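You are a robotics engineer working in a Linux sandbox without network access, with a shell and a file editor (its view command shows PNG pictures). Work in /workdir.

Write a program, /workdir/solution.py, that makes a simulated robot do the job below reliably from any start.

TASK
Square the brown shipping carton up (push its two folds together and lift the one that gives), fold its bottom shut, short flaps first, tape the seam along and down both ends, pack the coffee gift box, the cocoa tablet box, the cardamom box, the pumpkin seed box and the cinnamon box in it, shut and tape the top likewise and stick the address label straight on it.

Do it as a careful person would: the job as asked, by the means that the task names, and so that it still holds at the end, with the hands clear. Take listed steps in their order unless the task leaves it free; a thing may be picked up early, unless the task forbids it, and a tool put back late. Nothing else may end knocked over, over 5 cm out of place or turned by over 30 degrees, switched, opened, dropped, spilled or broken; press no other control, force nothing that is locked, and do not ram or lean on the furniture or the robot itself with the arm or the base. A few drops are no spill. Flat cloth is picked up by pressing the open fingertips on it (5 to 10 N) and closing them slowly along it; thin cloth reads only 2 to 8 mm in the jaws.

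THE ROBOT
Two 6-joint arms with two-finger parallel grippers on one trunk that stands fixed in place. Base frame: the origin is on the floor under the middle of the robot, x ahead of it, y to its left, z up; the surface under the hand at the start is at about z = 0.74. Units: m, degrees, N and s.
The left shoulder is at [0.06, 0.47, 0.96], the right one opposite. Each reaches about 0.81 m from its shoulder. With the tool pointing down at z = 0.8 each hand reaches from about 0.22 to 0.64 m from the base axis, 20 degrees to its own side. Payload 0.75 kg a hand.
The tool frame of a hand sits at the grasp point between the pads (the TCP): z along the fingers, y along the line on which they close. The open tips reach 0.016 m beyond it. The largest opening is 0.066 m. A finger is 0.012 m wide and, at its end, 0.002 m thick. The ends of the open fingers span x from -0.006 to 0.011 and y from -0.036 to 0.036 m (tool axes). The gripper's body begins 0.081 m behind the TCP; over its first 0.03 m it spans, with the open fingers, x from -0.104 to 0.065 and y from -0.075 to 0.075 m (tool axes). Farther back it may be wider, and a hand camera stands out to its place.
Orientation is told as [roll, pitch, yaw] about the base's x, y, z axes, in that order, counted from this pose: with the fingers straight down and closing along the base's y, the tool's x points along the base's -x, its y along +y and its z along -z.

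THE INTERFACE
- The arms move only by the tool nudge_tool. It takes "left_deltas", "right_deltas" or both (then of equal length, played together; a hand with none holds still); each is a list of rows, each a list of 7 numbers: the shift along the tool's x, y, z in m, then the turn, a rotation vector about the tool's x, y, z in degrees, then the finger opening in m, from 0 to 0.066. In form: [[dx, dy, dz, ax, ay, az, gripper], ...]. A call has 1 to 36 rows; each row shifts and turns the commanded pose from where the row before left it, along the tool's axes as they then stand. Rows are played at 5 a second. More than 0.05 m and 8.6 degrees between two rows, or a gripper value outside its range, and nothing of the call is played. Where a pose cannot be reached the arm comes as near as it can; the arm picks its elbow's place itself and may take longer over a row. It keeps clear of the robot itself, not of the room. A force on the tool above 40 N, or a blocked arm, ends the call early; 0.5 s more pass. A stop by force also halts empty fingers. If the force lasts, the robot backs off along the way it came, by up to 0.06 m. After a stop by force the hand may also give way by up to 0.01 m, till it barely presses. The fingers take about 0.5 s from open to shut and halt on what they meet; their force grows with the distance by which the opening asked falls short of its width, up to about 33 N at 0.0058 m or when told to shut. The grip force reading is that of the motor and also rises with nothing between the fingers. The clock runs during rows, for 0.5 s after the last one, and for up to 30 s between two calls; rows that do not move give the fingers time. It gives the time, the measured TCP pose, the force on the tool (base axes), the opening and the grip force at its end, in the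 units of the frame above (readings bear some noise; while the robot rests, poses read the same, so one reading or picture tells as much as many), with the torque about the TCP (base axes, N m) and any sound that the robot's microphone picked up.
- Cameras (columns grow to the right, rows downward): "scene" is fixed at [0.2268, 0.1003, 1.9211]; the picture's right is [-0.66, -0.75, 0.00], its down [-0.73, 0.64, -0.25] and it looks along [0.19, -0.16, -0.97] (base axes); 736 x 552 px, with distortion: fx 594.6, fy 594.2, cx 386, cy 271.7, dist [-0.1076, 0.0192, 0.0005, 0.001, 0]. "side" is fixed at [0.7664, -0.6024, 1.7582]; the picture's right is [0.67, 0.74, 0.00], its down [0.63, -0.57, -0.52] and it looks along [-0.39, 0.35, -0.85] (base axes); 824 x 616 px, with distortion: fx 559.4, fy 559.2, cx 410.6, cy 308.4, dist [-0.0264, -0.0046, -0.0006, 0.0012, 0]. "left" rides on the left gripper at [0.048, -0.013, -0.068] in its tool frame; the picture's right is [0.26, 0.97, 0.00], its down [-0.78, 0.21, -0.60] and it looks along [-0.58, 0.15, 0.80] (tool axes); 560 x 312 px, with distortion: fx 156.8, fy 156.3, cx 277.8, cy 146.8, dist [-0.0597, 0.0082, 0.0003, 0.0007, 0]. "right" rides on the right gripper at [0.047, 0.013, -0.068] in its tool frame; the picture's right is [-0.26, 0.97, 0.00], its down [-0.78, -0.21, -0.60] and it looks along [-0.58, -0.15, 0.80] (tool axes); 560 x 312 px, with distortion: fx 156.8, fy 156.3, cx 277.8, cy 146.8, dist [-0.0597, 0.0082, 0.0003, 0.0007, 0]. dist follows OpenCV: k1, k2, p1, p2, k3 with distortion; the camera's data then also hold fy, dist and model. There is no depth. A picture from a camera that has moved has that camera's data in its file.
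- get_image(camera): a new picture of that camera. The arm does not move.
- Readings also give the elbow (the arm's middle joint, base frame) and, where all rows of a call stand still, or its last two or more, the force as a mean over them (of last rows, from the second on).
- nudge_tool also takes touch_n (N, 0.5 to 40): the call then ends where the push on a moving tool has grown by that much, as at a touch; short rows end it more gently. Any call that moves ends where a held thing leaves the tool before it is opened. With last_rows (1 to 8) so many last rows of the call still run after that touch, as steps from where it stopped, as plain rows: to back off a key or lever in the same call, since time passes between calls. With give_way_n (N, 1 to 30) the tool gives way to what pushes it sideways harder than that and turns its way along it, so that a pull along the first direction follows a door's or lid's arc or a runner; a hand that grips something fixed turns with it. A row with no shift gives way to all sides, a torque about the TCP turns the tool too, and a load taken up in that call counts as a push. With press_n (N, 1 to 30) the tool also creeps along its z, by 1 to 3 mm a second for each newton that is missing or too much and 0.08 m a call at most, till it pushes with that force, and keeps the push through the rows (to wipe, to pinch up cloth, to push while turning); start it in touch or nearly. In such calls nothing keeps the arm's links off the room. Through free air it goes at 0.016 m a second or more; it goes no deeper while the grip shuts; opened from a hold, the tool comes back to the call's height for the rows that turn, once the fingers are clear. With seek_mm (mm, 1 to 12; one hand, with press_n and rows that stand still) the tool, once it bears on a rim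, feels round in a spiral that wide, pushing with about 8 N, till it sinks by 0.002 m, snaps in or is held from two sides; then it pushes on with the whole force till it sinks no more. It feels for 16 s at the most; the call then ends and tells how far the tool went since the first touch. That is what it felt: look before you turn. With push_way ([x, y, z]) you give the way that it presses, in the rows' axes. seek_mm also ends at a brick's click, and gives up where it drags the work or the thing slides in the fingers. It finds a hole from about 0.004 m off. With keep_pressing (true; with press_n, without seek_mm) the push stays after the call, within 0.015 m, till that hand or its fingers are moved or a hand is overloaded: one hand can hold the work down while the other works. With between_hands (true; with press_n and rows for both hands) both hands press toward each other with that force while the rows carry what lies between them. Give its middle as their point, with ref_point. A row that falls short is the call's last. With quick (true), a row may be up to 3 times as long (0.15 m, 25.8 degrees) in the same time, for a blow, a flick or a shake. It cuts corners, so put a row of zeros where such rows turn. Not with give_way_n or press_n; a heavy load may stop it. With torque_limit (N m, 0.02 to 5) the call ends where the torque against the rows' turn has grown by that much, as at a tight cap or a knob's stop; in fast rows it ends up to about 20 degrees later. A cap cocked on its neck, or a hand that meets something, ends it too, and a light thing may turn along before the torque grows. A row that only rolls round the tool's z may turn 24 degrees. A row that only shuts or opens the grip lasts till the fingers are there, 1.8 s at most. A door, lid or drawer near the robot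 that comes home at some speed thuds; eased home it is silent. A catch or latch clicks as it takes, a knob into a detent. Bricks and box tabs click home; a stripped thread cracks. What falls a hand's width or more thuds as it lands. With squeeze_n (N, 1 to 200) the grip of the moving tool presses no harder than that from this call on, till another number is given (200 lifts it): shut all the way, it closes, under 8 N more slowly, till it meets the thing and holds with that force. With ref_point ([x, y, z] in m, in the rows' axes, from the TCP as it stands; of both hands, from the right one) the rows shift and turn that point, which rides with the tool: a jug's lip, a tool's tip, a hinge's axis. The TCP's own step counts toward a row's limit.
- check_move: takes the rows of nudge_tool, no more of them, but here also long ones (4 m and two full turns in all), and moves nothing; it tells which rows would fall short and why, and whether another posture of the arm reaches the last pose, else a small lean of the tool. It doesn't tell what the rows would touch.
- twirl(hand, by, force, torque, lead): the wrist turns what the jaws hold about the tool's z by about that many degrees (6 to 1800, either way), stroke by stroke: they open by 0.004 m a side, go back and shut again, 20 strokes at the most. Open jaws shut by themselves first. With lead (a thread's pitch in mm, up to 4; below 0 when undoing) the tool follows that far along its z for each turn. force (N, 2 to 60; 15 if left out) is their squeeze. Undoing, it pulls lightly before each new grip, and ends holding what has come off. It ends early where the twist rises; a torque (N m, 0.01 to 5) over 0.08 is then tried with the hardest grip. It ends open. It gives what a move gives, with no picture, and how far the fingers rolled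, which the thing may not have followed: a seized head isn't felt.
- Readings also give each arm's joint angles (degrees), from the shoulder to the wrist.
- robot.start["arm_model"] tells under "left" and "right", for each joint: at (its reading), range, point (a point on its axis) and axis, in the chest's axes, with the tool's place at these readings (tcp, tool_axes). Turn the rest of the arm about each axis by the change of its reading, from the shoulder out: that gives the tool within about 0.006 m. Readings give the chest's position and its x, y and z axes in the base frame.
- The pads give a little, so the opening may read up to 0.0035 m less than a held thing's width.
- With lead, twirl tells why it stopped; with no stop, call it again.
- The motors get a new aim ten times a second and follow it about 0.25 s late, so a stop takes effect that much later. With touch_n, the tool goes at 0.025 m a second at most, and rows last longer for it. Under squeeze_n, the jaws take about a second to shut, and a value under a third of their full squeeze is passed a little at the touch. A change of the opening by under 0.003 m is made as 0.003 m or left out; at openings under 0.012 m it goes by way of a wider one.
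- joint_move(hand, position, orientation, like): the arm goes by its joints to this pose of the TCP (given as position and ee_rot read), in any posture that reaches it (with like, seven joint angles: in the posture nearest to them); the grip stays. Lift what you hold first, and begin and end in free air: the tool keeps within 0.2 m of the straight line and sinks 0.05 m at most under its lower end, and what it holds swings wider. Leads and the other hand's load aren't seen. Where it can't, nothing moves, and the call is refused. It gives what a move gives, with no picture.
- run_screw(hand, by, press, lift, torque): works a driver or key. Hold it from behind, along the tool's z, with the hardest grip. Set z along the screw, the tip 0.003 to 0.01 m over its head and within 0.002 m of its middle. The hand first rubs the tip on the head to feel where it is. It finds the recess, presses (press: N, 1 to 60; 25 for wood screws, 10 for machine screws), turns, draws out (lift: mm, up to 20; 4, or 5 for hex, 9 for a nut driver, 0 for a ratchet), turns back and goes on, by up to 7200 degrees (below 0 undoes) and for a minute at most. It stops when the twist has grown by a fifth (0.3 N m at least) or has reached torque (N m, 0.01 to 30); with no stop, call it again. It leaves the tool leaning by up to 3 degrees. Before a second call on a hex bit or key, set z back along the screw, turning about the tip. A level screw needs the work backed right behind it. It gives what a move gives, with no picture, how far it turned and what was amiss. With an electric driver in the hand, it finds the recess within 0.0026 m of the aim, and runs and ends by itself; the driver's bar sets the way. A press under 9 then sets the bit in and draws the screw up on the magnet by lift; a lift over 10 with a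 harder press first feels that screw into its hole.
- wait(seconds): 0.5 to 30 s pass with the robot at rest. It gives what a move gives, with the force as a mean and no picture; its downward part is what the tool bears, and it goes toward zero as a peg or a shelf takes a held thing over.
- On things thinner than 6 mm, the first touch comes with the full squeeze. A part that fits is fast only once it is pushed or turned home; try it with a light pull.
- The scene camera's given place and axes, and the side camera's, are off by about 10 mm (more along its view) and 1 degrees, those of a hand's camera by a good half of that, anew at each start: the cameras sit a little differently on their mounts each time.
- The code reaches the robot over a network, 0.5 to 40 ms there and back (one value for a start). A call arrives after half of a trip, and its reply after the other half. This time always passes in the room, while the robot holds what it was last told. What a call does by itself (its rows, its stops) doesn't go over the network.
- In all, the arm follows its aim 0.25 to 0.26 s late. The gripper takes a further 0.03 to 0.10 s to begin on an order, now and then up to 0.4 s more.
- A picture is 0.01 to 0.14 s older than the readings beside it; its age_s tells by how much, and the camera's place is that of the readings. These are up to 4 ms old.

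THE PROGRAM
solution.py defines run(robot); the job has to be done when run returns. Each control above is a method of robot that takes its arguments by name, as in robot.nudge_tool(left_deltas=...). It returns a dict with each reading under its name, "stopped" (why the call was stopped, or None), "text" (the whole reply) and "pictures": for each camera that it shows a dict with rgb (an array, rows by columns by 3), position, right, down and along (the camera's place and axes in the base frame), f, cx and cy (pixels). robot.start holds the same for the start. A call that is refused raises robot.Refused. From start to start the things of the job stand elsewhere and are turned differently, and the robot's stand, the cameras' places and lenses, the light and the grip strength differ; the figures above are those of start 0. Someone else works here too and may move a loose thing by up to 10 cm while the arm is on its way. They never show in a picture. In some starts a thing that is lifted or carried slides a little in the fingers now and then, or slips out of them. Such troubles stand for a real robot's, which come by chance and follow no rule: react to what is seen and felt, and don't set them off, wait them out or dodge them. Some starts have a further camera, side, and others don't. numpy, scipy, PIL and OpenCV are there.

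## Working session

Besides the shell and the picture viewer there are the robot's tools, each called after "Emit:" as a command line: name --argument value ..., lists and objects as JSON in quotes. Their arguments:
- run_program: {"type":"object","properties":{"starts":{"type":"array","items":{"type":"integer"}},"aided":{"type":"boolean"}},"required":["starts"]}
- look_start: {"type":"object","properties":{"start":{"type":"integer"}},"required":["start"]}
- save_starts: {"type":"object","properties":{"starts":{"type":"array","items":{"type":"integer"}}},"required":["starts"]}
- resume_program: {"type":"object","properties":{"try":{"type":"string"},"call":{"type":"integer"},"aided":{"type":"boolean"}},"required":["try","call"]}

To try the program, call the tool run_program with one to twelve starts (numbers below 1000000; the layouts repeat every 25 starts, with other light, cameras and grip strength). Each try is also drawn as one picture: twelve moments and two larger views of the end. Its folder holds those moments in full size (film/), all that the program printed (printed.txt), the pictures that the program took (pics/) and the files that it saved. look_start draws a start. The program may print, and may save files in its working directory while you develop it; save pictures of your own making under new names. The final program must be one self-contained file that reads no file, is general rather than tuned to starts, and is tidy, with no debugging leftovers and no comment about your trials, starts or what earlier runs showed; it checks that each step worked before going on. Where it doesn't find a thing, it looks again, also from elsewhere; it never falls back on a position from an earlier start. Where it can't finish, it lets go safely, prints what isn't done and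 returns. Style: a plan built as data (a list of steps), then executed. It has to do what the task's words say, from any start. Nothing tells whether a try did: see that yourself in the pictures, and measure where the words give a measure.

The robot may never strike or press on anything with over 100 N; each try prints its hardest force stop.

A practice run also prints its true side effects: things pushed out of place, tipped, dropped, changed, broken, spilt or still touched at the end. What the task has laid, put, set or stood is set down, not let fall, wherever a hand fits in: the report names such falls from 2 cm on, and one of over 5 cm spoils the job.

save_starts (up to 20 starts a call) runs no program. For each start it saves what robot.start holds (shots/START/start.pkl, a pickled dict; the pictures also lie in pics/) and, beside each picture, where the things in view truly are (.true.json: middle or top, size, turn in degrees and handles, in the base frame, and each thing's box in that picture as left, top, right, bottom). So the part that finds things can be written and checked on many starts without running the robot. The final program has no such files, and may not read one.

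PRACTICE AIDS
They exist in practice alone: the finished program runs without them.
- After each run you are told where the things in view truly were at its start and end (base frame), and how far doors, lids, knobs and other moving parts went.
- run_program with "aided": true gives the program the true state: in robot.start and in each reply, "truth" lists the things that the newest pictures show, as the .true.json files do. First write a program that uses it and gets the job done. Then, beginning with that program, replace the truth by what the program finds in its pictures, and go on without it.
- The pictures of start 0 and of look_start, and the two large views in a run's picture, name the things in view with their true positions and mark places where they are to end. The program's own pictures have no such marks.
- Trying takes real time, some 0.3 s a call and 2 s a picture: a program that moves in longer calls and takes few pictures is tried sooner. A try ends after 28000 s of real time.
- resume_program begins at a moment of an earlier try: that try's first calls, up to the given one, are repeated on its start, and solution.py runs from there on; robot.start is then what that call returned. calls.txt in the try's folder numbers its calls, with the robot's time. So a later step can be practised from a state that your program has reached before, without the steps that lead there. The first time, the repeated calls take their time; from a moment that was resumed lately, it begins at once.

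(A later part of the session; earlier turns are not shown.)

```bash
cd /workdir; cat src/c_sight.py src/d_things.py
```

```text
# --------------------------------------------------------------------------- pictures

WORK_AREA = grid(np.arange(0.3, 0.72, 0.01), np.arange(-0.65, 0.65, 0.01), [TABLE])


def covers(blocks, eye, rays):
    """Whether each ray from the eye meets any of the blocks."""
    hit = np.zeros(len(rays), bool)
    for centre, inverse in zip(blocks[:, 0], np.linalg.inv(blocks[:, 1:])):
        start, way = ((eye - centre) @ inverse)[:, None], inverse.T @ rays.T + 1e-12
        one, other = (-1 - start) / way, (1 - start) / way
        hit |= np.maximum(np.minimum(one, other).max(0), 0) < np.maximum(one, other).min(0)
    return hit


class View:
    """One picture, its camera, and its colours told relative to the blue of the table."""

    def __init__(self, picture, arm, guesses):
        self.rgb = picture["rgb"].astype(np.float32)
        self.focal = vec(picture["f"], picture.get("fy", picture["f"]))
        self.centre = vec(picture["cx"], picture["cy"])
        self.dist = vec(*picture.get("dist", [0] * 5))
        self.given = Pose(vec(*picture["position"]), np.array([picture["right"], picture["down"], picture["along"]]).T)
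        self.arm, self.guesses = arm, guesses
        if arm:
            self.told, self.q, self.gap = arm.told, arm.q, arm.gap
            self.given = Pose((self.given.p - arm.told.p) @ arm.told.R, arm.told.R.T @ self.given.R)
        self.state = self.tool = self.eye = self.axes = self.colours = None
        self.shades = {}
        self.place()

    def place(self):
        """Put the camera where the guesses have it: the first moves it on its mount, the last with its hand."""
        state = np.concatenate([guess.value for guess in self.guesses])
        if not np.array_equal(state, self.state):
            self.state, self.eye, self.axes = state, self.given.p + state[:3], rotation(state[3:6]) @ self.given.R
            if self.arm:
                p, R, _ = self.arm.corrected(self.told, self.q)
                self.tool = Pose(p + state[-6:-3], rotation(state[-3:]) @ R)
                self.eye, self.axes = self.tool.p + self.tool.R @ self.eye, self.tool.R @ self.axes

    def project(self, points):
        local = (points - self.eye) @ self.axes
        x, y = np.clip(local[..., :2] / np.maximum(local[..., 2:], 1e-3), -3.5, 3.5).T
        k1, k2, p1, p2, k3 = self.dist
        r = x * x + y * y
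        radial = 1 + r * (k1 + r * (k2 + r * k3))
        return np.array([x * radial + 2 * p1 * x * y + p2 * (r + 2 * x * x),
                         y * radial + p1 * (r + 2 * y * y) + 2 * p2 * x * y]).T * self.focal + self.centre

    def rays(self, pixels):
        ideal = ((np.asarray(pixels, float) - self.centre) / self.focal).reshape(-1, 1, 2)
        plain = cv2.undistortPointsIter(ideal, np.eye(3), self.dist, None, None, (cv2.TERM_CRITERIA_COUNT, 20, 0))
        return np.insert(plain[:, 0], 2, 1, axis=1) @ self.axes.T

    def sample(self, image, pixels):
        """The image's values at pixels, given as an array of rows of points."""
        parts = [cv2.remap(image, np.float32(pixels[at:at + 30000]), None, cv2.INTER_LINEAR) for at in range(0, len(pixels), 30000)]
        return np.concatenate(parts) if parts else np.zeros(pixels.shape[:2] + image.shape[2:])

    def hide(self, blocks):
        """Note which pixels the blocks stand before."""
        height, width = self.rgb.shape[:2]
        pixels = grid(np.arange(2, height, 4), np.arange(2, width, 4))[:, ::-1]
        covered = covers(blocks, self.eye, self.rays(pixels)).reshape(len(range(2, height, 4)), -1)
        clear = cv2.resize(np.float32(~covered), (width, height))
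        clear[[0, -1]] = clear[:, [0, -1]] = 0
        self.shades["clear"] = cv2.erode(np.float32(clear > 0.5), np.ones((7, 7)))

    def shows(self, points):
        ahead = (points - self.eye) @ self.axes[:, 2] > 0.02
        return ahead & (self.sample(self.shades["clear"], self.project(points)[:, None])[:, 0] > 0.5)

    def balance(self, table=None):
        """Tell each pixel's log red and log blue over green and its light relative to the table's; returns these."""
        logs = np.log(cv2.GaussianBlur(self.rgb, (0, 0), 0.7) + 8)
        colours = np.dstack([logs[..., 0] - logs[..., 1], logs[..., 2] - logs[..., 1], logs.mean(2)])
        shown = WORK_AREA[self.shows(WORK_AREA)]
        if len(shown) > 100:
            seen = self.sample(colours, self.project(shown)[:, None])[:, 0]
            seen = seen[seen[:, 2] > np.percentile(seen[:, 2], 90) - 0.8]
            blueness = seen[:, 1] - seen[:, 0]
            if table is None:
                table = np.median(seen[blueness > np.percentile(blueness, 85) - 0.15], axis=0)
            alike = seen[np.linalg.norm(seen[:, :2] - table[:2], axis=1) < 0.12]
            if len(alike) > 30:
                table = vec(*table[:2], np.median(alike[:, 2]))
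        self.colours = np.float32(colours - table)
        return table

    def shade(self, name):
        """How much each pixel is of the named colour, from 0 to 1."""
        if name not in self.shades:
            self.shades[name] = 1 - self.shade(name[4:]) if name.startswith("not ") \
                else np.float32(COLOURS[name](*self.colours.transpose(2, 0, 1)))
        return self.shades[name]


COLOURS = {
    "table": lambda red, blue, light: (ramp(np.abs(red - blue + 0.04 + 0.05 * light), 0.2, 0.13) * ramp(np.abs(red + blue), 0.17, 0.09)
                                       * ramp(light, -1.4, -1.1)),
    "card": lambda red, blue, light: (ramp(red - blue, 0.3, 0.45) * ramp(red - blue, 1.6, 1.35) * ramp(red, -0.05, 0.05)
                                      * ramp(blue + 0.6 * red, 0.05, -0.05) * ramp(light, -1.5, -1.2)),
    "red": lambda red, blue, light: ramp(red + 0.6 * blue, 0.35, 0.55),
    "tape": lambda red, blue, light: ramp(red - blue, 0.85, 1.15),
    "dark": lambda red, blue, light: ramp(light, -0.55, -0.85),
    "white": lambda red, blue, light: ramp(light, -0.25, 0.05) * ramp(red - blue, 0.06, 0.12) * ramp(red - blue, 0.62, 0.5),
}


class Shape(Guess):
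    """A thing made of blocks, which follow from some numbers; the first three are x, y and yaw."""

    def __init__(self, build, colours, value, spread):
        super().__init__(value, spread)
        self.build, self.colours, self.built = build, colours, (None, None)

    @property
    def blocks(self):
        if self.built[0] != tuple(self.value):
            self.built = tuple(self.value), self.build(*self.value)
        return self.built[1]

    @property
    def centre(self):
        return flat(self.value)

    @property
    def yaw(self):
        return self.value[2]

    def outline(self, view, spacing=0.008):
        """A function that gives points along its outline in the view; their tangents, and the way outward."""
        blocks, index, local, along = self.blocks, [], [], []
        for number, lengths in enumerate(np.linalg.norm(blocks[:, 1:], axis=2)):
            for axis, count in enumerate((2 * lengths / spacing).astype(int)):
                for corner in ((1, 1), (1, -1), (-1, 1), (-1, -1)):
                    local += [(1, *corner[:axis], (2 * k + 1) / count - 1, *corner[axis:]) for k in range(count)]
                index += [number] * 4 * count
                along += [axis + 1] * 4 * count
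        index, local = np.array(index), np.array(local)
        points, tangents = np.einsum("nk,nkd->nd", local, blocks[index]), blocks[index, along]
        rays = points - view.eye
        aside = np.cross(rays, tangents)
        aside /= np.linalg.norm(aside, axis=1)[:, None]
        hair = aside * np.linalg.norm(rays, axis=1)[:, None] * 0.4 / view.focal[0]
        this, that = covers(blocks, view.eye, rays + hair), covers(blocks, view.eye, rays - hair)
        keep = (this != that) & view.shows(points)
        index, local = index[keep], local[keep]
        return (lambda: np.einsum("nk,nkd->nd", local, self.blocks[index]), tangents[keep],
                np.where(this[:, None], -aside, aside)[keep])


class Fingers:
    """The outline of the open fingers in their own hand's camera, the nearer finger first."""
    colours = ("dark", "not dark")
    CORNERS = np.array([[(0.0143, 0.0415, -0.009), (0.0084, 0.0325, TIP), (-0.0028, 0.033, TIP), (-0.017, 0.0368, -0.024)],
                        [(0.0155, -0.0352, -0.009), (0.008, -0.0325, TIP), (-0.0024, -0.033, TIP), (-0.0016, -0.0267, -0.024)]])

    def outline(self, view):
        corners, steps = self.CORNERS * (1, view.arm.sign, 1), np.r_[0:0.9:12j, 1.25:1.75:4j, 2.08:2.99:14j]
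        tangents = np.diff(corners, axis=1)[:, steps.astype(int)]
        points = corners[:, steps.astype(int)] + tangents * (steps % 1)[:, None]
        outward = points - corners.mean(1, keepdims=True)
        return (lambda: view.tool.p + points.reshape(-1, 3) @ view.tool.R.T,
                tangents.reshape(-1, 3) @ view.tool.R.T, outward.reshape(-1, 3) @ view.tool.R.T)


class Sighting:
    """The places where a view shows the edges of a shape, looked for within reach pixels of its outline."""

    def __init__(self, view, shape, reach):
        view.place()
        self.view, self.shape = view, shape
        self.points, tangents, outward = shape.outline(view)
        self.found = np.zeros(len(tangents), bool)
        self.normals = self.places = np.zeros((0, 2))
        if len(tangents):
            pixels, ahead, beside = (view.project(self.points() + 0.002 * way) for way in (0, tangents, outward))
            normals = (ahead - pixels)[:, ::-1] * (1, -1)
            normals *= (np.sign((normals * (beside - pixels)).sum(1)) / (np.linalg.norm(normals, axis=1) + 1e-12))[:, None]
            self.look_along(pixels, normals, reach)

    def look_along(self, pixels, normals, reach):
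        view, offsets = self.view, np.arange(-reach - 5, reach + 5.1, 0.5)
        lines = pixels[:, None] + offsets[:, None] * normals[:, None]
        inside, outside = (ndimage.uniform_filter1d(view.sample(view.shade(name), lines), 5, axis=1)
                           for name in self.shape.colours)
        merit = inside[:, 5:-15] * outside[:, 16:-4] * (1 - 0.5 * outside[:, 5:-15])
        best = np.argmax(merit * (1 - 0.25 * np.abs(offsets[10:-10]) / reach)
                         + 0.1 * (outside[:, 12:-8] - outside[:, 8:-12]), axis=1)
        places = pixels + offsets[best + 10, None] * normals
        for _ in range(2):
            profile = view.sample(view.rgb, places[:, None] + np.arange(-3, 3.1, 0.5)[:, None] * normals[:, None])
            profile -= profile[:, -2:].mean(1, keepdims=True)
            contrast = profile[:, :2].mean(1)
            share = np.einsum("nkc,nc->nk", profile, contrast) / ((contrast ** 2).sum(1)[:, None] + 1)
            places += (0.5 * np.clip(share, 0, 1).sum(1, keepdims=True) - 3.25) * normals
        self.found = (merit[np.arange(len(best)), best] > 0.45) & (np.linalg.norm(contrast, axis=1) > 12)
        self.normals, self.places = normals[self.found], places[self.found]

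    def misses(self):
        """By how many pixels the outline lies outside the edges found for it."""
        self.view.place()
        return ((self.view.project(self.points()[self.found]) - self.places) * self.normals).sum(1)


def fit(pairs, guesses, reaches):
    """Adjust the guesses till, for each pair of view and shape, the outline lies on the edges; returns the sightings."""
    columns = [(guess, k) for guess in guesses for k in np.flatnonzero(guess.spread)]
    spread = vec(*(guess.spread[k] for guess, k in columns))
    for reach in reaches:
        sightings = [Sighting(view, shape, reach) for view, shape in pairs]
        for scale in (reach / 3, reach / 6):
            misses = [sighting.misses() for sighting in sightings]
            slopes = [np.zeros((len(part), len(columns))) for part in misses]
            for column, (guess, k) in enumerate(columns):
                guess.value[k] += 0.01 * guess.spread[k]
                for sighting, part, slope in zip(sightings, misses, slopes):
                    if len(part) and (guess is sighting.shape or guess in sighting.view.guesses):
                        slope[:, column] = (sighting.misses() - part) / 0.01
                guess.value[k] -= 0.01 * guess.spread[k]
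            misses, slopes = np.concatenate(misses), np.vstack(slopes)
            drift, step = vec(*(guess.value[k] - guess.prior[k] for guess, k in columns)) / spread, 0 * spread
            for _ in range(5):
                weighted = slopes.T / (1 + ((misses + slopes @ step) / max(scale, 0.5)) ** 2) / max(reach / 4, 1) ** 2
                step = -np.linalg.solve(weighted @ slopes + np.eye(len(columns)), weighted @ misses + drift)
            for (guess, k), change in zip(columns, step * spread):
                guess.value[k] += change
    return sightings


def match(sightings):
    """The share of the outline in sight that lies on edges."""
    return sum((np.abs(s.misses()) < 1.2).sum() for s in sightings) / (sum(len(s.found) for s in sightings) + 4)


def laid(points, places):
    """For each place (x, y, yaw) the points turned and shifted to it."""
    spots = (points[:, 0] + 1j * points[:, 1]) * np.exp(1j * np.radians(places[:, 2:])) + places[:, :1] + 1j * places[:, 1:2]
    return np.dstack([spots.real, spots.imag, np.broadcast_to(points[:, 2], spots.shape)])


def evidence(view, name, points):
    """How much the view has the colour at rows of points, on average for each row; hidden points count as a third."""
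    clear = view.shades["clear"]
    return view.sample(view.shade(name) * clear + (1 - clear) / 3 - 1 / 3, view.project(points)).mean(1) + 1 / 3


def likelihoods(view, shape, places, grain):
    """For each place, how well the colours on both sides of the shape's outline suit its standing there."""
    shown, view.shades["clear"] = view.shades["clear"], np.ones_like(view.shades["clear"])
    points, _, outward = shape.outline(view)
    view.shades["clear"] = shown
    every = max(len(outward) // 40, 1)
    return sum(evidence(view, name, laid(((points() + way * grain * outward - shape.centre) @ rot_z(shape.yaw))[::every], places))
               for name, way in zip(shape.colours, (-1, 1))) / 2


class Eyes:
    """Takes pictures and keeps what is known of the cameras."""

    def __init__(self, rig):
        self.rig = rig
        self.scene = Guess([0] * 6, [0.008, 0.008, 0.012, 0.7, 0.7, 0.7])
        self.tables = {}  # the table's colour in each camera

    def look(self, camera="scene"):
        return self.view(camera, self.rig.call("get_image", camera=camera)["pictures"][camera])

    def view(self, camera, picture):
        own = self.rig.arms.get(camera)
        slack = Guess([0] * 6, [0.0007] * 3 + [0.12] * 3)
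        view = View(picture, own, [own.mount, own.offsets, own.seat, slack] if own else [self.scene])
        view.hide(np.vstack([arm.blocks(arm.q, arm.gap)[np.r_[:6, 11] if arm is own else slice(None)]
                             for arm in self.rig.arms.values()]))
        self.tables[camera] = view.balance(self.tables.get(camera))
        return view


# --------------------------------------------------------------------------- the things of the job

LENGTH, WIDTH, FLAP, SHEET = 0.24, 0.17, 0.085, 0.0035  # the carton
LONG_HINGE, SHORT_HINGE = 0.051, 0.047  # from the middle of its walls
LYING = TABLE + SHEET / 2  # the level of the front wall while the carton lies on it
ON_FLAPS = TABLE + LONG_HINGE + FLAP  # the level of the walls' middle, as the carton stands
ON_END = TABLE + (LENGTH + SHEET) / 2
ON_BOTTOM = TABLE + LONG_HINGE + SHEET / 2
UP, SHORTS_IN, SHUT = (0, 0, 0, 0), (0, 0, 90, 90), (90, 90, 90, 90)  # the front, back, right and left upper flaps
Box = namedtuple("Box", "size colour")  # the colour is the mean of its top
BOXES = {"coffee gift box": Box((0.1, 0.054, 0.04), (-0.1, -0.33, -0.08)),
         "cardamom box": Box((0.07, 0.046, 0.03), (-0.18, -0.16, 0.07)),
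         "pumpkin seed box": Box((0.075, 0.048, 0.032), (0.12, -0.47, 0.28)),
         "cinnamon box": Box((0.09, 0.04, 0.028), (0.42, -0.42, 0.11)),
         "cocoa tablet box": Box((0.095, 0.052, 0.036), (0.37, -0.3, -0.17))}
PLATE = span((-0.3, -0.7, TABLE), (0.185, 0.7, 0.83))  # on which the arms stand
LOOSE = (0.03, 0.03, 10)  # how far a thing may be off the place where it is looked for


def carton_blocks(opening, bottom_flaps=(0,) * 4, top_flaps=(0,) * 4):
    """Walls and flaps about the front wall's middle: x toward the top, y along that wall and z toward the back wall."""
    side = vec(0, -cos(opening), sin(opening))
    walls = ((0 * Y, Y, LENGTH, LONG_HINGE), (WIDTH * side, -Y, LENGTH, LONG_HINGE),
             ((WIDTH * side - LENGTH * Y) / 2, -side, WIDTH, SHORT_HINGE),
             ((WIDTH * side + LENGTH * Y) / 2, side, WIDTH, SHORT_HINGE))
    blocks = []
    for (middle, along, length, hinge), *angles in zip(walls, bottom_flaps, top_flaps):
        inward = vec(0, -along[2], along[1])
        blocks.append([middle, hinge * X, length / 2 * along, SHEET / 2 * inward])
        for way, angle in zip((-X, X), angles):
            out, face = way * cos(angle) + inward * sin(angle), inward * cos(angle) - way * sin(angle)
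            blocks.append([middle + hinge * way + FLAP / 2 * out, FLAP / 2 * out, (length / 2 - 0.002) * along,
                           SHEET / 2 * face])
    return np.array(blocks)


def placed_carton(level, x, y, yaw, opening, *upper_flaps):
    if level == LYING:
        return placed(carton_blocks(opening), vec(x, y, level), rot_z(yaw))
    along, across = heading(yaw), heading(yaw - 90)
    front = vec(x, y, level) - WIDTH / 2 * heading(yaw + opening - 180)
    axes = np.column_stack([-along, -Z, across] if level == ON_END else [-Z, along, across])
    return placed(carton_blocks(opening, upper_flaps, SHUT if level == ON_BOTTOM else UP), front, axes)


class Site(namedtuple("Site", "centre yaw level opening", defaults=(90,))):
    """Where the carton is; as it stands, 'along' runs with its seam and 'across' toward its back wall."""
    along = property(lambda self: heading(self.yaw))
    across = property(lambda self: heading(self.yaw + self.opening - 180))

    def at(self, along, across, up):
        return self.centre + along * self.along + across * self.across + (self.level + up) * Z


class Carton(Shape):
    """The carton at a site with its upper flaps folded in by some angles, and by how much its angles are in doubt."""
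    site = property(lambda self: Site(self.centre, self.yaw, self.level, self.value[3]))
    flaps = property(lambda self: self.value[4:])

    def __init__(self, site, flaps=UP, wall_doubt=3, flap_doubt=4):
        self.level, lies = site.level, site.level == LYING
        super().__init__(partial(placed_carton, site.level), ("card", "table" if lies else "not card"),
                         (*site.centre[:2], site.yaw, site.opening, *flaps), (*LOOSE, wall_doubt, *[0 if lies else flap_doubt] * 4))


def clearance(blocks, obstacles, shifts=np.zeros((1, 3))):
    """For each shift of the blocks, how far they keep from the obstacles that stand as high; negative if they overlap."""
    ways = np.array([heading(yaw) for yaw in range(0, 360, 10)] + [-Z]).T
    own, other = (way * part[:, 0] @ ways + np.abs(part[:, 1:] @ ways).sum(1) for way, part in ((1, blocks), (-1, obstacles)))
    return -(own[:, None] + other + (shifts @ ways)[:, None, None]).min(3).max((1, 2))


def disc_blocks(centre, radius, half_height):
    return [block(centre, rot_z(turn), (radius * cos(11.25), radius * sin(11.25), half_height))
            for turn in np.arange(0, 180, 22.5)]


# The tape gun about the middle of its handle: x toward the roller, z along the roll's axis.
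GUN_REDS = np.array([span((-0.062, -0.01, -0.0135), (0.062, 0.01, 0.0135)), *disc_blocks(vec(0.1245, 0.024, 0.023), 0.0385, 0.001)])
GUN_TAPE = np.array([span((0.17, -0.044, -0.024), (0.246, -0.012, 0.024)), *disc_blocks(vec(0.1245, 0.024, 0), 0.054, 0.024)])
GUN_BULK = np.array([GUN_REDS[0], span((0.07, -0.028, -0.029), (0.178, 0.076, 0.029)), span((0.178, -0.04, -0.029), (0.242, 0.01, 0.029))])
GUN_LEVEL = TABLE + 0.029


def lying_gun(x, y, yaw, blocks=GUN_REDS):
    return placed(blocks, vec(x, y, GUN_LEVEL), rot_z(yaw))


def lying_box(size, x, y, yaw):
    return block(vec(x, y, TABLE + size[2] / 2), rot_z(yaw), vec(*size) / 2)[None]


def lying_label(x, y, yaw, z=0.815):
    return block(vec(x, y, z), rot_z(yaw), (0.057, 0.038, 0.0002))[None]


def standing_feeder(x, y, yaw):
    return placed([span((-0.085, -0.06, 0), (0.033, 0.06, 0.075))], vec(x, y, TABLE), rot_z(yaw))


def put(shape, place):
    shape.value[:len(place)] = shape.prior[:len(place)] = place


def around(shape, far, step, turn, turn_step):
    """Places (x, y, yaw) within some distance and angle of the shape's."""
    near = np.arange(-far, far + step / 2, step)
    return shape.value[:3] + grid(near, near, np.arange(-turn, turn + turn_step / 2, turn_step))


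def turned(spots, yaws):
    return np.c_[np.repeat(spots[:, :2], len(yaws), axis=0), np.tile(yaws, len(spots))]


def top_colours(view, box, places):
    """For each place, the colours that the view has where the box's top would be."""
    top = box.blocks[0]
    face = grid(np.linspace(-0.85, 0.85, 13), np.linspace(-0.8, 0.8, 7)) @ top[1:3] @ rot_z(box.yaw) + (top[0, 2] + top[3, 2]) * Z
    soft = cv2.GaussianBlur(view.colours, (0, 0), 0.003 * view.focal[0] / norm(view.eye - top[0]))
    return view.sample(soft, view.project(laid(face, places)))


def search(view, shape, places, grain, colour=None):
    """Put the shape at that one of the places which suits the view best, and fit it there; returns its match."""
    if not len(places):
        return 0
    scores = likelihoods(view, shape, places, grain)
    if colour:
        scores -= 0.02 * np.minimum((((top_colours(view, shape, places).mean(1) - colour) / (0.07, 0.07, 0.2)) ** 2).sum(1), 40)
    put(shape, places[np.argmax(scores)])
    return match(fit([(view, shape)], [shape], (8, 4, 3)))


def recognise(view, box, look, places):
    """Put the box near that one of the places where its top looks most as it did; returns how much alike, up to 1."""
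    if not len(places):
        return 0
    for step in (0.003, 0.001, 0.001):
        seen, known = (colours - colours.mean(-2, keepdims=True) for colours in (top_colours(view, box, places), look))
        alike = (seen * known).sum((1, 2)) / np.sqrt((seen ** 2).sum((1, 2)) * (known ** 2).sum() + 1e-3)
        put(box, places[np.argmax(alike)])
        places = around(box, 2 * step, step, 2000 * step, 1000 * step)
    return max(alike.max(), 0) ** 2


def spots_of(view, taken, near_edge, colour, z, step=0.008):
    """Points at the height z over the table, round which the view has the colour and none of the blocks taken."""
    spots = grid(np.arange(near_edge + 0.01, 0.78, step), np.arange(-0.7, 0.7, step), [z])
    spots = spots[evidence(view, colour, spots[:, None] + grid([-0.007, 0, 0.007], [-0.007, 0, 0.007], [0])) > 0.7]
    spots = spots[evidence(view, "table", spots[:, None] + [0.1 * heading(yaw) for yaw in range(0, 360, 20)]) > 0.25]
    return spots[~covers(np.vstack(taken), view.eye, spots - view.eye)]


def table_edge(view):
    """The x at which the table begins."""
    xs = np.arange(0.4, 0.18, -0.002)
    blue = view.sample(view.shade("table"), view.project(grid(xs, np.arange(-0.55, 0.55, 0.02), [TABLE]).reshape(len(xs), -1, 3)))
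    return xs[np.argmax(np.append(blue.mean(1)[:-1] < 0.15, True))]
```

```bash
cd /workdir; cat src/f_square.py src/g_fold.py
```

```text
# --------------------------------------------------------------------------- squaring the carton up

AJAR = 15  # so far the lying carton stays open, at least, once its creases have given


def open_carton(job):
    """Push the folds of the flat carton together and lift the right one, so that the creases give."""
    rig, (origin, yaw, level, opening) = job.rig, job.site
    if level != LYING or opening > AJAR:
        return
    axes, ajar = rot_z(yaw), opening if opening > 5 else 0
    shift = np.clip(origin[1] + 0.06, 0.02, 0.15)  # lets both hands reach when the walls stand
    outward = max(0.335 - (origin + axes @ vec(-0.1, -0.076, 0))[0], 0)  # leaves room for a hand at the near flaps

    def hand(way, y, z, lean, x):
        return tips_at(origin + axes @ vec(x - 0.015, way * y, TABLE + z),
                       axes @ aim(vec(0, -way * sin(lean), -cos(lean)), x=way * Y), 0.04)

    def at_folds(out, left_z, right_z, lean=5, angle=ajar):
        return (hand(1, LENGTH / 2 + out, left_z, lean, 0),
                hand(-1, LENGTH / 2 + WIDTH * cos(angle) + out, right_z + WIDTH * sin(angle), lean, 0))

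    def opened(angle, x, slack=0):
        slid, share = shift * ramp(angle, 30, 90), ramp(angle, 35, 85)
        return (hand(1, LENGTH / 2 - 0.06 * share * cos(angle) + slack - slid, 0.06 * share * sin(angle), 15 + 23 * share, x),
                hand(-1, LENGTH / 2 + WIDTH * cos(angle) + 0.002 + slid, WIDTH * sin(angle) - 0.02 * share, 15 + 13 * share, x))

    def squeezed(angle, force):
        """Fingers at the table bear on it, or they would ride up over the folds."""
        left, right = at_folds(0.001, 0, 0.001, 15, max(angle, ajar))
        push = force * unit(right.p - left.p)
        return rig.left.pushing(left, push - 2.5 * Z), rig.right.pushing(right, -push - (0 if angle else 1.5) * Z)

    rig.swing(PARKED, PARKED)
    rig.swing(*at_folds(-0.01, 0.12, 0.12))
    rig.move(*at_folds(-0.005, 0.03, 0.035))
    rig.settle()
    sightings = [Sighting(job.eyes.look(side), job.carton, 6) for side in SIDES]
    log('hands see', [np.percentile(np.abs(s.misses()), [50, 75]).round(1) for s in sightings], [s.found.mean().round(2) for s in sightings])
    rig.follow([at_folds(0, 0.018, 0.022), at_folds(0.017, 0.015, 0.018), at_folds(0.017, -0.001, -0.002)], step=0.005)
    rig.move(*squeezed(0, 6), step=0.005)
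    for force in (21, 27, 32):
        rig.move(*squeezed(0, force), step=0.005, rest=2)
        forces('push')
        apart = norm(rig.left.tips - rig.right.tips)
        require(ajar or apart > LENGTH + WIDTH - 0.012, "the fingers have slipped over the carton's folds")
        rig.follow([squeezed(8, force), squeezed(16, force), squeezed(23, 0.7 * force)], step=0.003)
        forces('lift')
        if ajar or norm(rig.left.tips - rig.right.tips) < apart - 0.0035 or DRY:
            break
        rig.move(*squeezed(0, 8), step=0.005)
    else:
        raise Trouble("the carton's creases do not give")
    rig.follow([opened(angle, outward * ramp(angle, 35, 85)) for angle in (30, 40, 50, 60, 70, 80, 86)], step=0.008)
    forces('wide'); angles('wide')
    rig.follow([opened(angle, outward, 0.02) for angle in (76, 65, 50, 35)], step=0.012)
    rig.back_off(0.15)
    job.inspect(*(Carton(Site(origin + outward * axes[:, 0], yaw, LYING, angle), wall_doubt=12) for angle in (24, 6)))
    require(job.site.opening > AJAR, "the carton has stayed flat")


def holds_flap(arm):
    return 0.001 < arm.gap < 0.006


def stand_carton_up(job):
    """Take the carton by its upper bottom flap and stand it on its top flaps."""
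    rig, (centre, yaw, level, opening) = job.rig, job.site
    if level != LYING:
        return
    origin, axes = centre + TABLE * Z, rot_z(yaw)
    site = Site(vec(0.39, -0.06, 0), 105, ON_FLAPS, 45)
    edge, grip = (LONG_HINGE + FLAP) * X, vec(-0.101, -0.095, SHEET + WIDTH * sin(opening))

    def raised(angle, pitch, gap=0):
        return Pose(origin + axes @ (edge + rot_y(angle) @ (grip - edge)), axes @ rot_y(pitch) @ aim(heading(32), y=-Z), gap)

    def carried(angle, lift):
        """The flap gives under the carton's weight, so the fingers turn ahead of it."""
        pose, share = raised(angle, angle + 7), ramp(angle, 24, 80)
        foot, turn = origin + axes @ edge, site.yaw - 90 - yaw
        shift = flat(site.at(grip[1] + WIDTH * cos(opening), WIDTH / 2, 0) - foot - rot_z(turn) @ (raised(90, 90).p - foot))
        return Pose(foot + shift * share + rot_z(turn * share) @ (pose.p - foot) + lift * Z, rot_z(turn * share) @ pose.R, 0)

    site, ready = job.room_for(site, right=carried(90, 0.02), margin=0.035), backed(raised(0, 45, OPEN), 0.06)
    rig.swing(right=[shifted(ready, 0.08 * Z), ready])
    rig.settle("right")
    rig.move(right=[raised(0, 45, OPEN), raised(8, 40, 0.05), raised(16, 34, 0.03), raised(24, 32)], step=0.012, rest=4)
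    angles('pinch %.4f'%rig.right.gap)
    require(holds_flap(rig.right), "the flap is not between the fingers")
    rig.move(right=[carried(55, 0.02), carried(72, 0.04), carried(90, 0.04)], step=0.015, turn=4, rest=3, by_joints=True)
    angles('hang %s'%mm(site.centre))
    hanging = rig.right.lag[2]
    for lift in np.arange(0.025, -0.011, -0.007):
        rig.move(right=carried(90, lift), step=0.007, rest=0)
        if rig.right.lag[2] > hanging + 0.006:
            break
    angles('up %.3f'%lift)
    rig.grip(right=0.03)
    rig.move(right=backed(rig.right.goal, 0.09))
    job.inspect(*(Carton(site._replace(opening=angle), wall_doubt=8) for angle in (30, 45)), Carton(job.site))
    require(job.site.level == ON_FLAPS, "the carton does not stand")


def pinching_short_flaps(site, up, gap):
    return [Pose(site.at(way * LENGTH / 2, way * 0.01, up), aim(site.across * sin(tilt) - Z * cos(tilt), x=-site.across), gap)
            for way, tilt in ((1, 12), (-1, 18))]


def pinch_flaps(rig, pinching):
    """Bring both hands down over two standing flaps and close them."""
    rig.swing(*(backed(pose, 0.07) for pose in pinching(0.113, 0.04)))
    rig.settle()
    rig.move(*pinching(0.113, 0.04), step=0.012)
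    rig.grip(left=0, right=0)
    require(all(map(holds_flap, rig.arms.values())), "a flap is not between the fingers")


def set_down(rig, pinching):
    rig.move(*pinching(0.106, 0), step=0.005)
    rig.grip(left=0.03, right=0.03)
    rig.back_off(0.07)


def square_carton(job):
    """Hold the carton by its short flaps and bend it past square, as it springs back."""
    rig = job.rig
    if abs(job.site.opening - 90) < 12:
        return
    pinch_flaps(rig, partial(pinching_short_flaps, job.site))
    square = job.room_for(Site(vec(0.41, -0.015, 0), 92, ON_FLAPS))
    past = job.room_for(Site(square.centre, 88, ON_FLAPS, 143))
    stages = [vec(*site.centre, site.yaw, site.opening) for site in (job.site, square, past, square)]
    for one, other in zip(stages, stages[1:]):
        rig.follow([pinching_short_flaps(Site(v[:3], v[3], ON_FLAPS, v[4]), 0.128, 0) for v in np.linspace(one, other, 5)],
                   step=0.012, turn=5)
        angles('stage')
    set_down(rig, partial(pinching_short_flaps, square))
    job.inspect(*(Carton(square._replace(opening=angle), wall_doubt=8) for angle in (87, 70)))
    require(abs(job.site.opening - 90) < 12, "the carton is not square")


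# --------------------------------------------------------------------------- folding flaps

WORK_SITE = Site(vec(0.42, -0.03, 0), 157, ON_FLAPS)
TRAPPED = 104  # so far the left hand goes to hold the back flap down


def on_flap(hinge, outward, angle, radius, off):
    """A point so far off the outer face of a flap that is folded in by that angle."""
    return hinge + radius * (Z * cos(angle) - outward * sin(angle)) + (off + SHEET / 2) * (outward * cos(angle) + Z * sin(angle))


def on_short_flap(site, way, angle, radius, pitch, off=0, across=0, gap=0):
    """Fingertips on the short flap at the left hand's end (way 1) or at the right hand's (way -1)."""
    point = on_flap(site.at(way * LENGTH / 2, across, SHORT_HINGE), way * site.along, angle, radius,
                    off + 0.005 * abs(sin(pitch - angle)))
    return tips_at(point, pointing(yaw_of(-way * site.along), pitch, -1), gap)


def come_down_to(rig, poses, height=0.06):
    rig.swing(*(pose and shifted(pose, height * Z) for pose in poses))
    rig.move(*poses)
    rig.settle(*(side for side, pose in zip(SIDES, poses) if pose))


def fold_bottom_short_flaps(job):
    """Fold both short flaps in, and then far down into the carton so that they stay level."""
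    rig, site = job.rig, job.site

    def astride(angle, off=0):
        """One finger stays outside the front flap and so keeps the carton square."""
        return [on_short_flap(site, way, angle, 0.065, 70, off, -WIDTH / 2, 0.03) for way in (1, -1)]

    def midway(angle, radius, pitch, off=0):
        return [on_short_flap(site, way, angle, radius, pitch, off) for way in (1, -1)]

    come_down_to(rig, astride(0, 0.025))
    rig.follow([astride(angle) for angle in (0, 15, 30, 45, 60, 75, 88)], step=0.006)
    angles('in')
    rig.follow([astride(angle) for angle in (70, 50, 30, 15)], step=0.012)
    rig.back_off(0.07)
    angles('out')
    come_down_to(rig, midway(30, 0.06, 68, 0.012))
    stroke = [midway(*stage) for stage in ((50, 0.06, 72), (70, 0.06, 78), (90, 0.055, 82), (110, 0.05, 86),
                                           (140, 0.045, 92), (160, 0.045, 98), (175, 0.045, 103), (190, 0.045, 104))]
    rig.follow(stroke, step=0.007)
    angles('deep')
    rig.follow(stroke[4::-1], step=0.012)
    rig.back_off(0.08)
    job.inspect(*(Carton(site, flaps) for flaps in (SHORTS_IN, (0, 0, 40, 90), (0, 0, 90, 40))))
    require(job.carton.flaps[2:].min() > 70, "a short flap has sprung back")


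def pinching_long_flaps(site, up, gap):
    return [Pose(site.at(way * along, way * WIDTH / 2, up), aim(-Z * cos(tilt) - site.along * sin(tilt), x=way * site.along), gap)
            for way, along, tilt in ((1, 0.042, 30), (-1, 0.03, 0))]


def move_carton(job, site):
    """Carry the carton by its long flaps to the site, unless it stands there or these are folded already."""
    rig, start, end, flaps = job.rig, job.site, job.room_for(site), job.carton.flaps
    if (norm(end.centre - start.centre) < 0.012 and abs(end.yaw - start.yaw) < 4) or flaps[:2].max() > 10:
        return
    pinch_flaps(rig, partial(pinching_long_flaps, start))
    rig.follow([pinching_long_flaps(Site(v[:3], v[3], site.level), 0.129, 0)
                for v in np.linspace((*start.centre, start.yaw), (*end.centre, end.yaw), 6)], step=0.012, turn=5)
    set_down(rig, partial(pinching_long_flaps, end))
    job.inspect(Carton(end, flaps), Carton(start, flaps))
    require(norm(job.site.centre - end.centre) < 0.03 and abs(job.site.yaw - end.yaw) < 8, "the carton has not come to its place")


def leaning(site, back, out):
    """The left hand's axes, with its wrist by these angles toward the robot's end of the seam and toward the back wall."""
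    return aim(-Z - tan(back) * site.along - tan(out) * site.across, y=site.across)


def on_long_flaps(site, angle, along, off=0):
    """The left fingertips on the back flap, so far along the seam, and the right ones on the middle of the front flap."""
    back, front = (on_flap(site.at(at, way * WIDTH / 2, LONG_HINGE), way * site.across, angle, 0.06, off + 0.003)
                   for way, at in ((1, along), (-1, 0)))
    return (tips_at(back, leaning(site, 35, np.interp(angle, (0, 45, 90), (28, 22, 10))), 0),
            tips_at(front, pointing(site.yaw - 90, 56), 0))


def on_seam(site, up, along=0, across=0, gap=0.05, back=48, out=0):
    """The left fingertips on both sides of the seam."""
    return tips_at(site.at(along, across, LONG_HINGE + up), leaning(site, back, out), gap)


def lid_shows(view, site, way):
    """Whether the view has card where the back flap (way 1) or the front one (way -1) covers the gap between the short flaps."""
    points = np.array([site.at(along, way * across, LONG_HINGE)
                       for along, across in grid(np.arange(-0.025, 0.026, 0.005), np.arange(0.015, 0.066, 0.005))])
    points = points[view.shows(points)]
    log('lid', way, len(points), len(points) and evidence(view, "card", points[None])[0])
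    return len(points) < 10 or evidence(view, "card", points[None])[0] > 0.7


def fold_long_flaps(job, along=0):
    """Fold both long flaps down, and leave the left hand holding them; it may be holding the back one already."""
    rig, site = job.rig, job.site
    held = TRAPPED if norm(rig.left.tips - site.at(0, 0, LONG_HINGE)) < 0.12 else 0
    back, front = on_long_flaps(site, 0, along, 0.024)
    come_down_to(rig, (None if held else back, front))
    rig.follow([(on_long_flaps(site, max(angle, held), along)[0], on_long_flaps(site, angle, along)[1])
                for angle in (0, 15, 30, 45, 60, 75, 90, 100)], step=0.006)
    angles('long')
    aside, along = tips_at(site.at(along / 2 - 0.035, -0.045, LONG_HINGE - 0.015), pointing(site.yaw - 90, 56), 0), max(along, 0.03)
    rig.move(on_seam(site, -0.015, along, 0.02, 0, 40, 10), aside, step=0.006)
    rig.move(left=on_seam(site, -0.005, along, 0, 0.05, 44, 10), step=0.006, rest=3)
    rig.move(left=on_seam(site, -0.022, along), step=0.006)
    rig.move(right=backed(aside, 0.12), step=0.015)
    rig.move(left=on_seam(site, -0.027, along), step=0.006)
    log('tips',mm(rig.left.tips-site.at(along,0,LONG_HINGE)))
    rig.swing(right=PARKED)
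    view = job.glance()
    require(view and abs(rig.left.tips[2] - site.level - LONG_HINGE) < 0.012 and all(lid_shows(view, job.site, way) for way in (1, -1)),
            "the long flaps do not lie flat")
```

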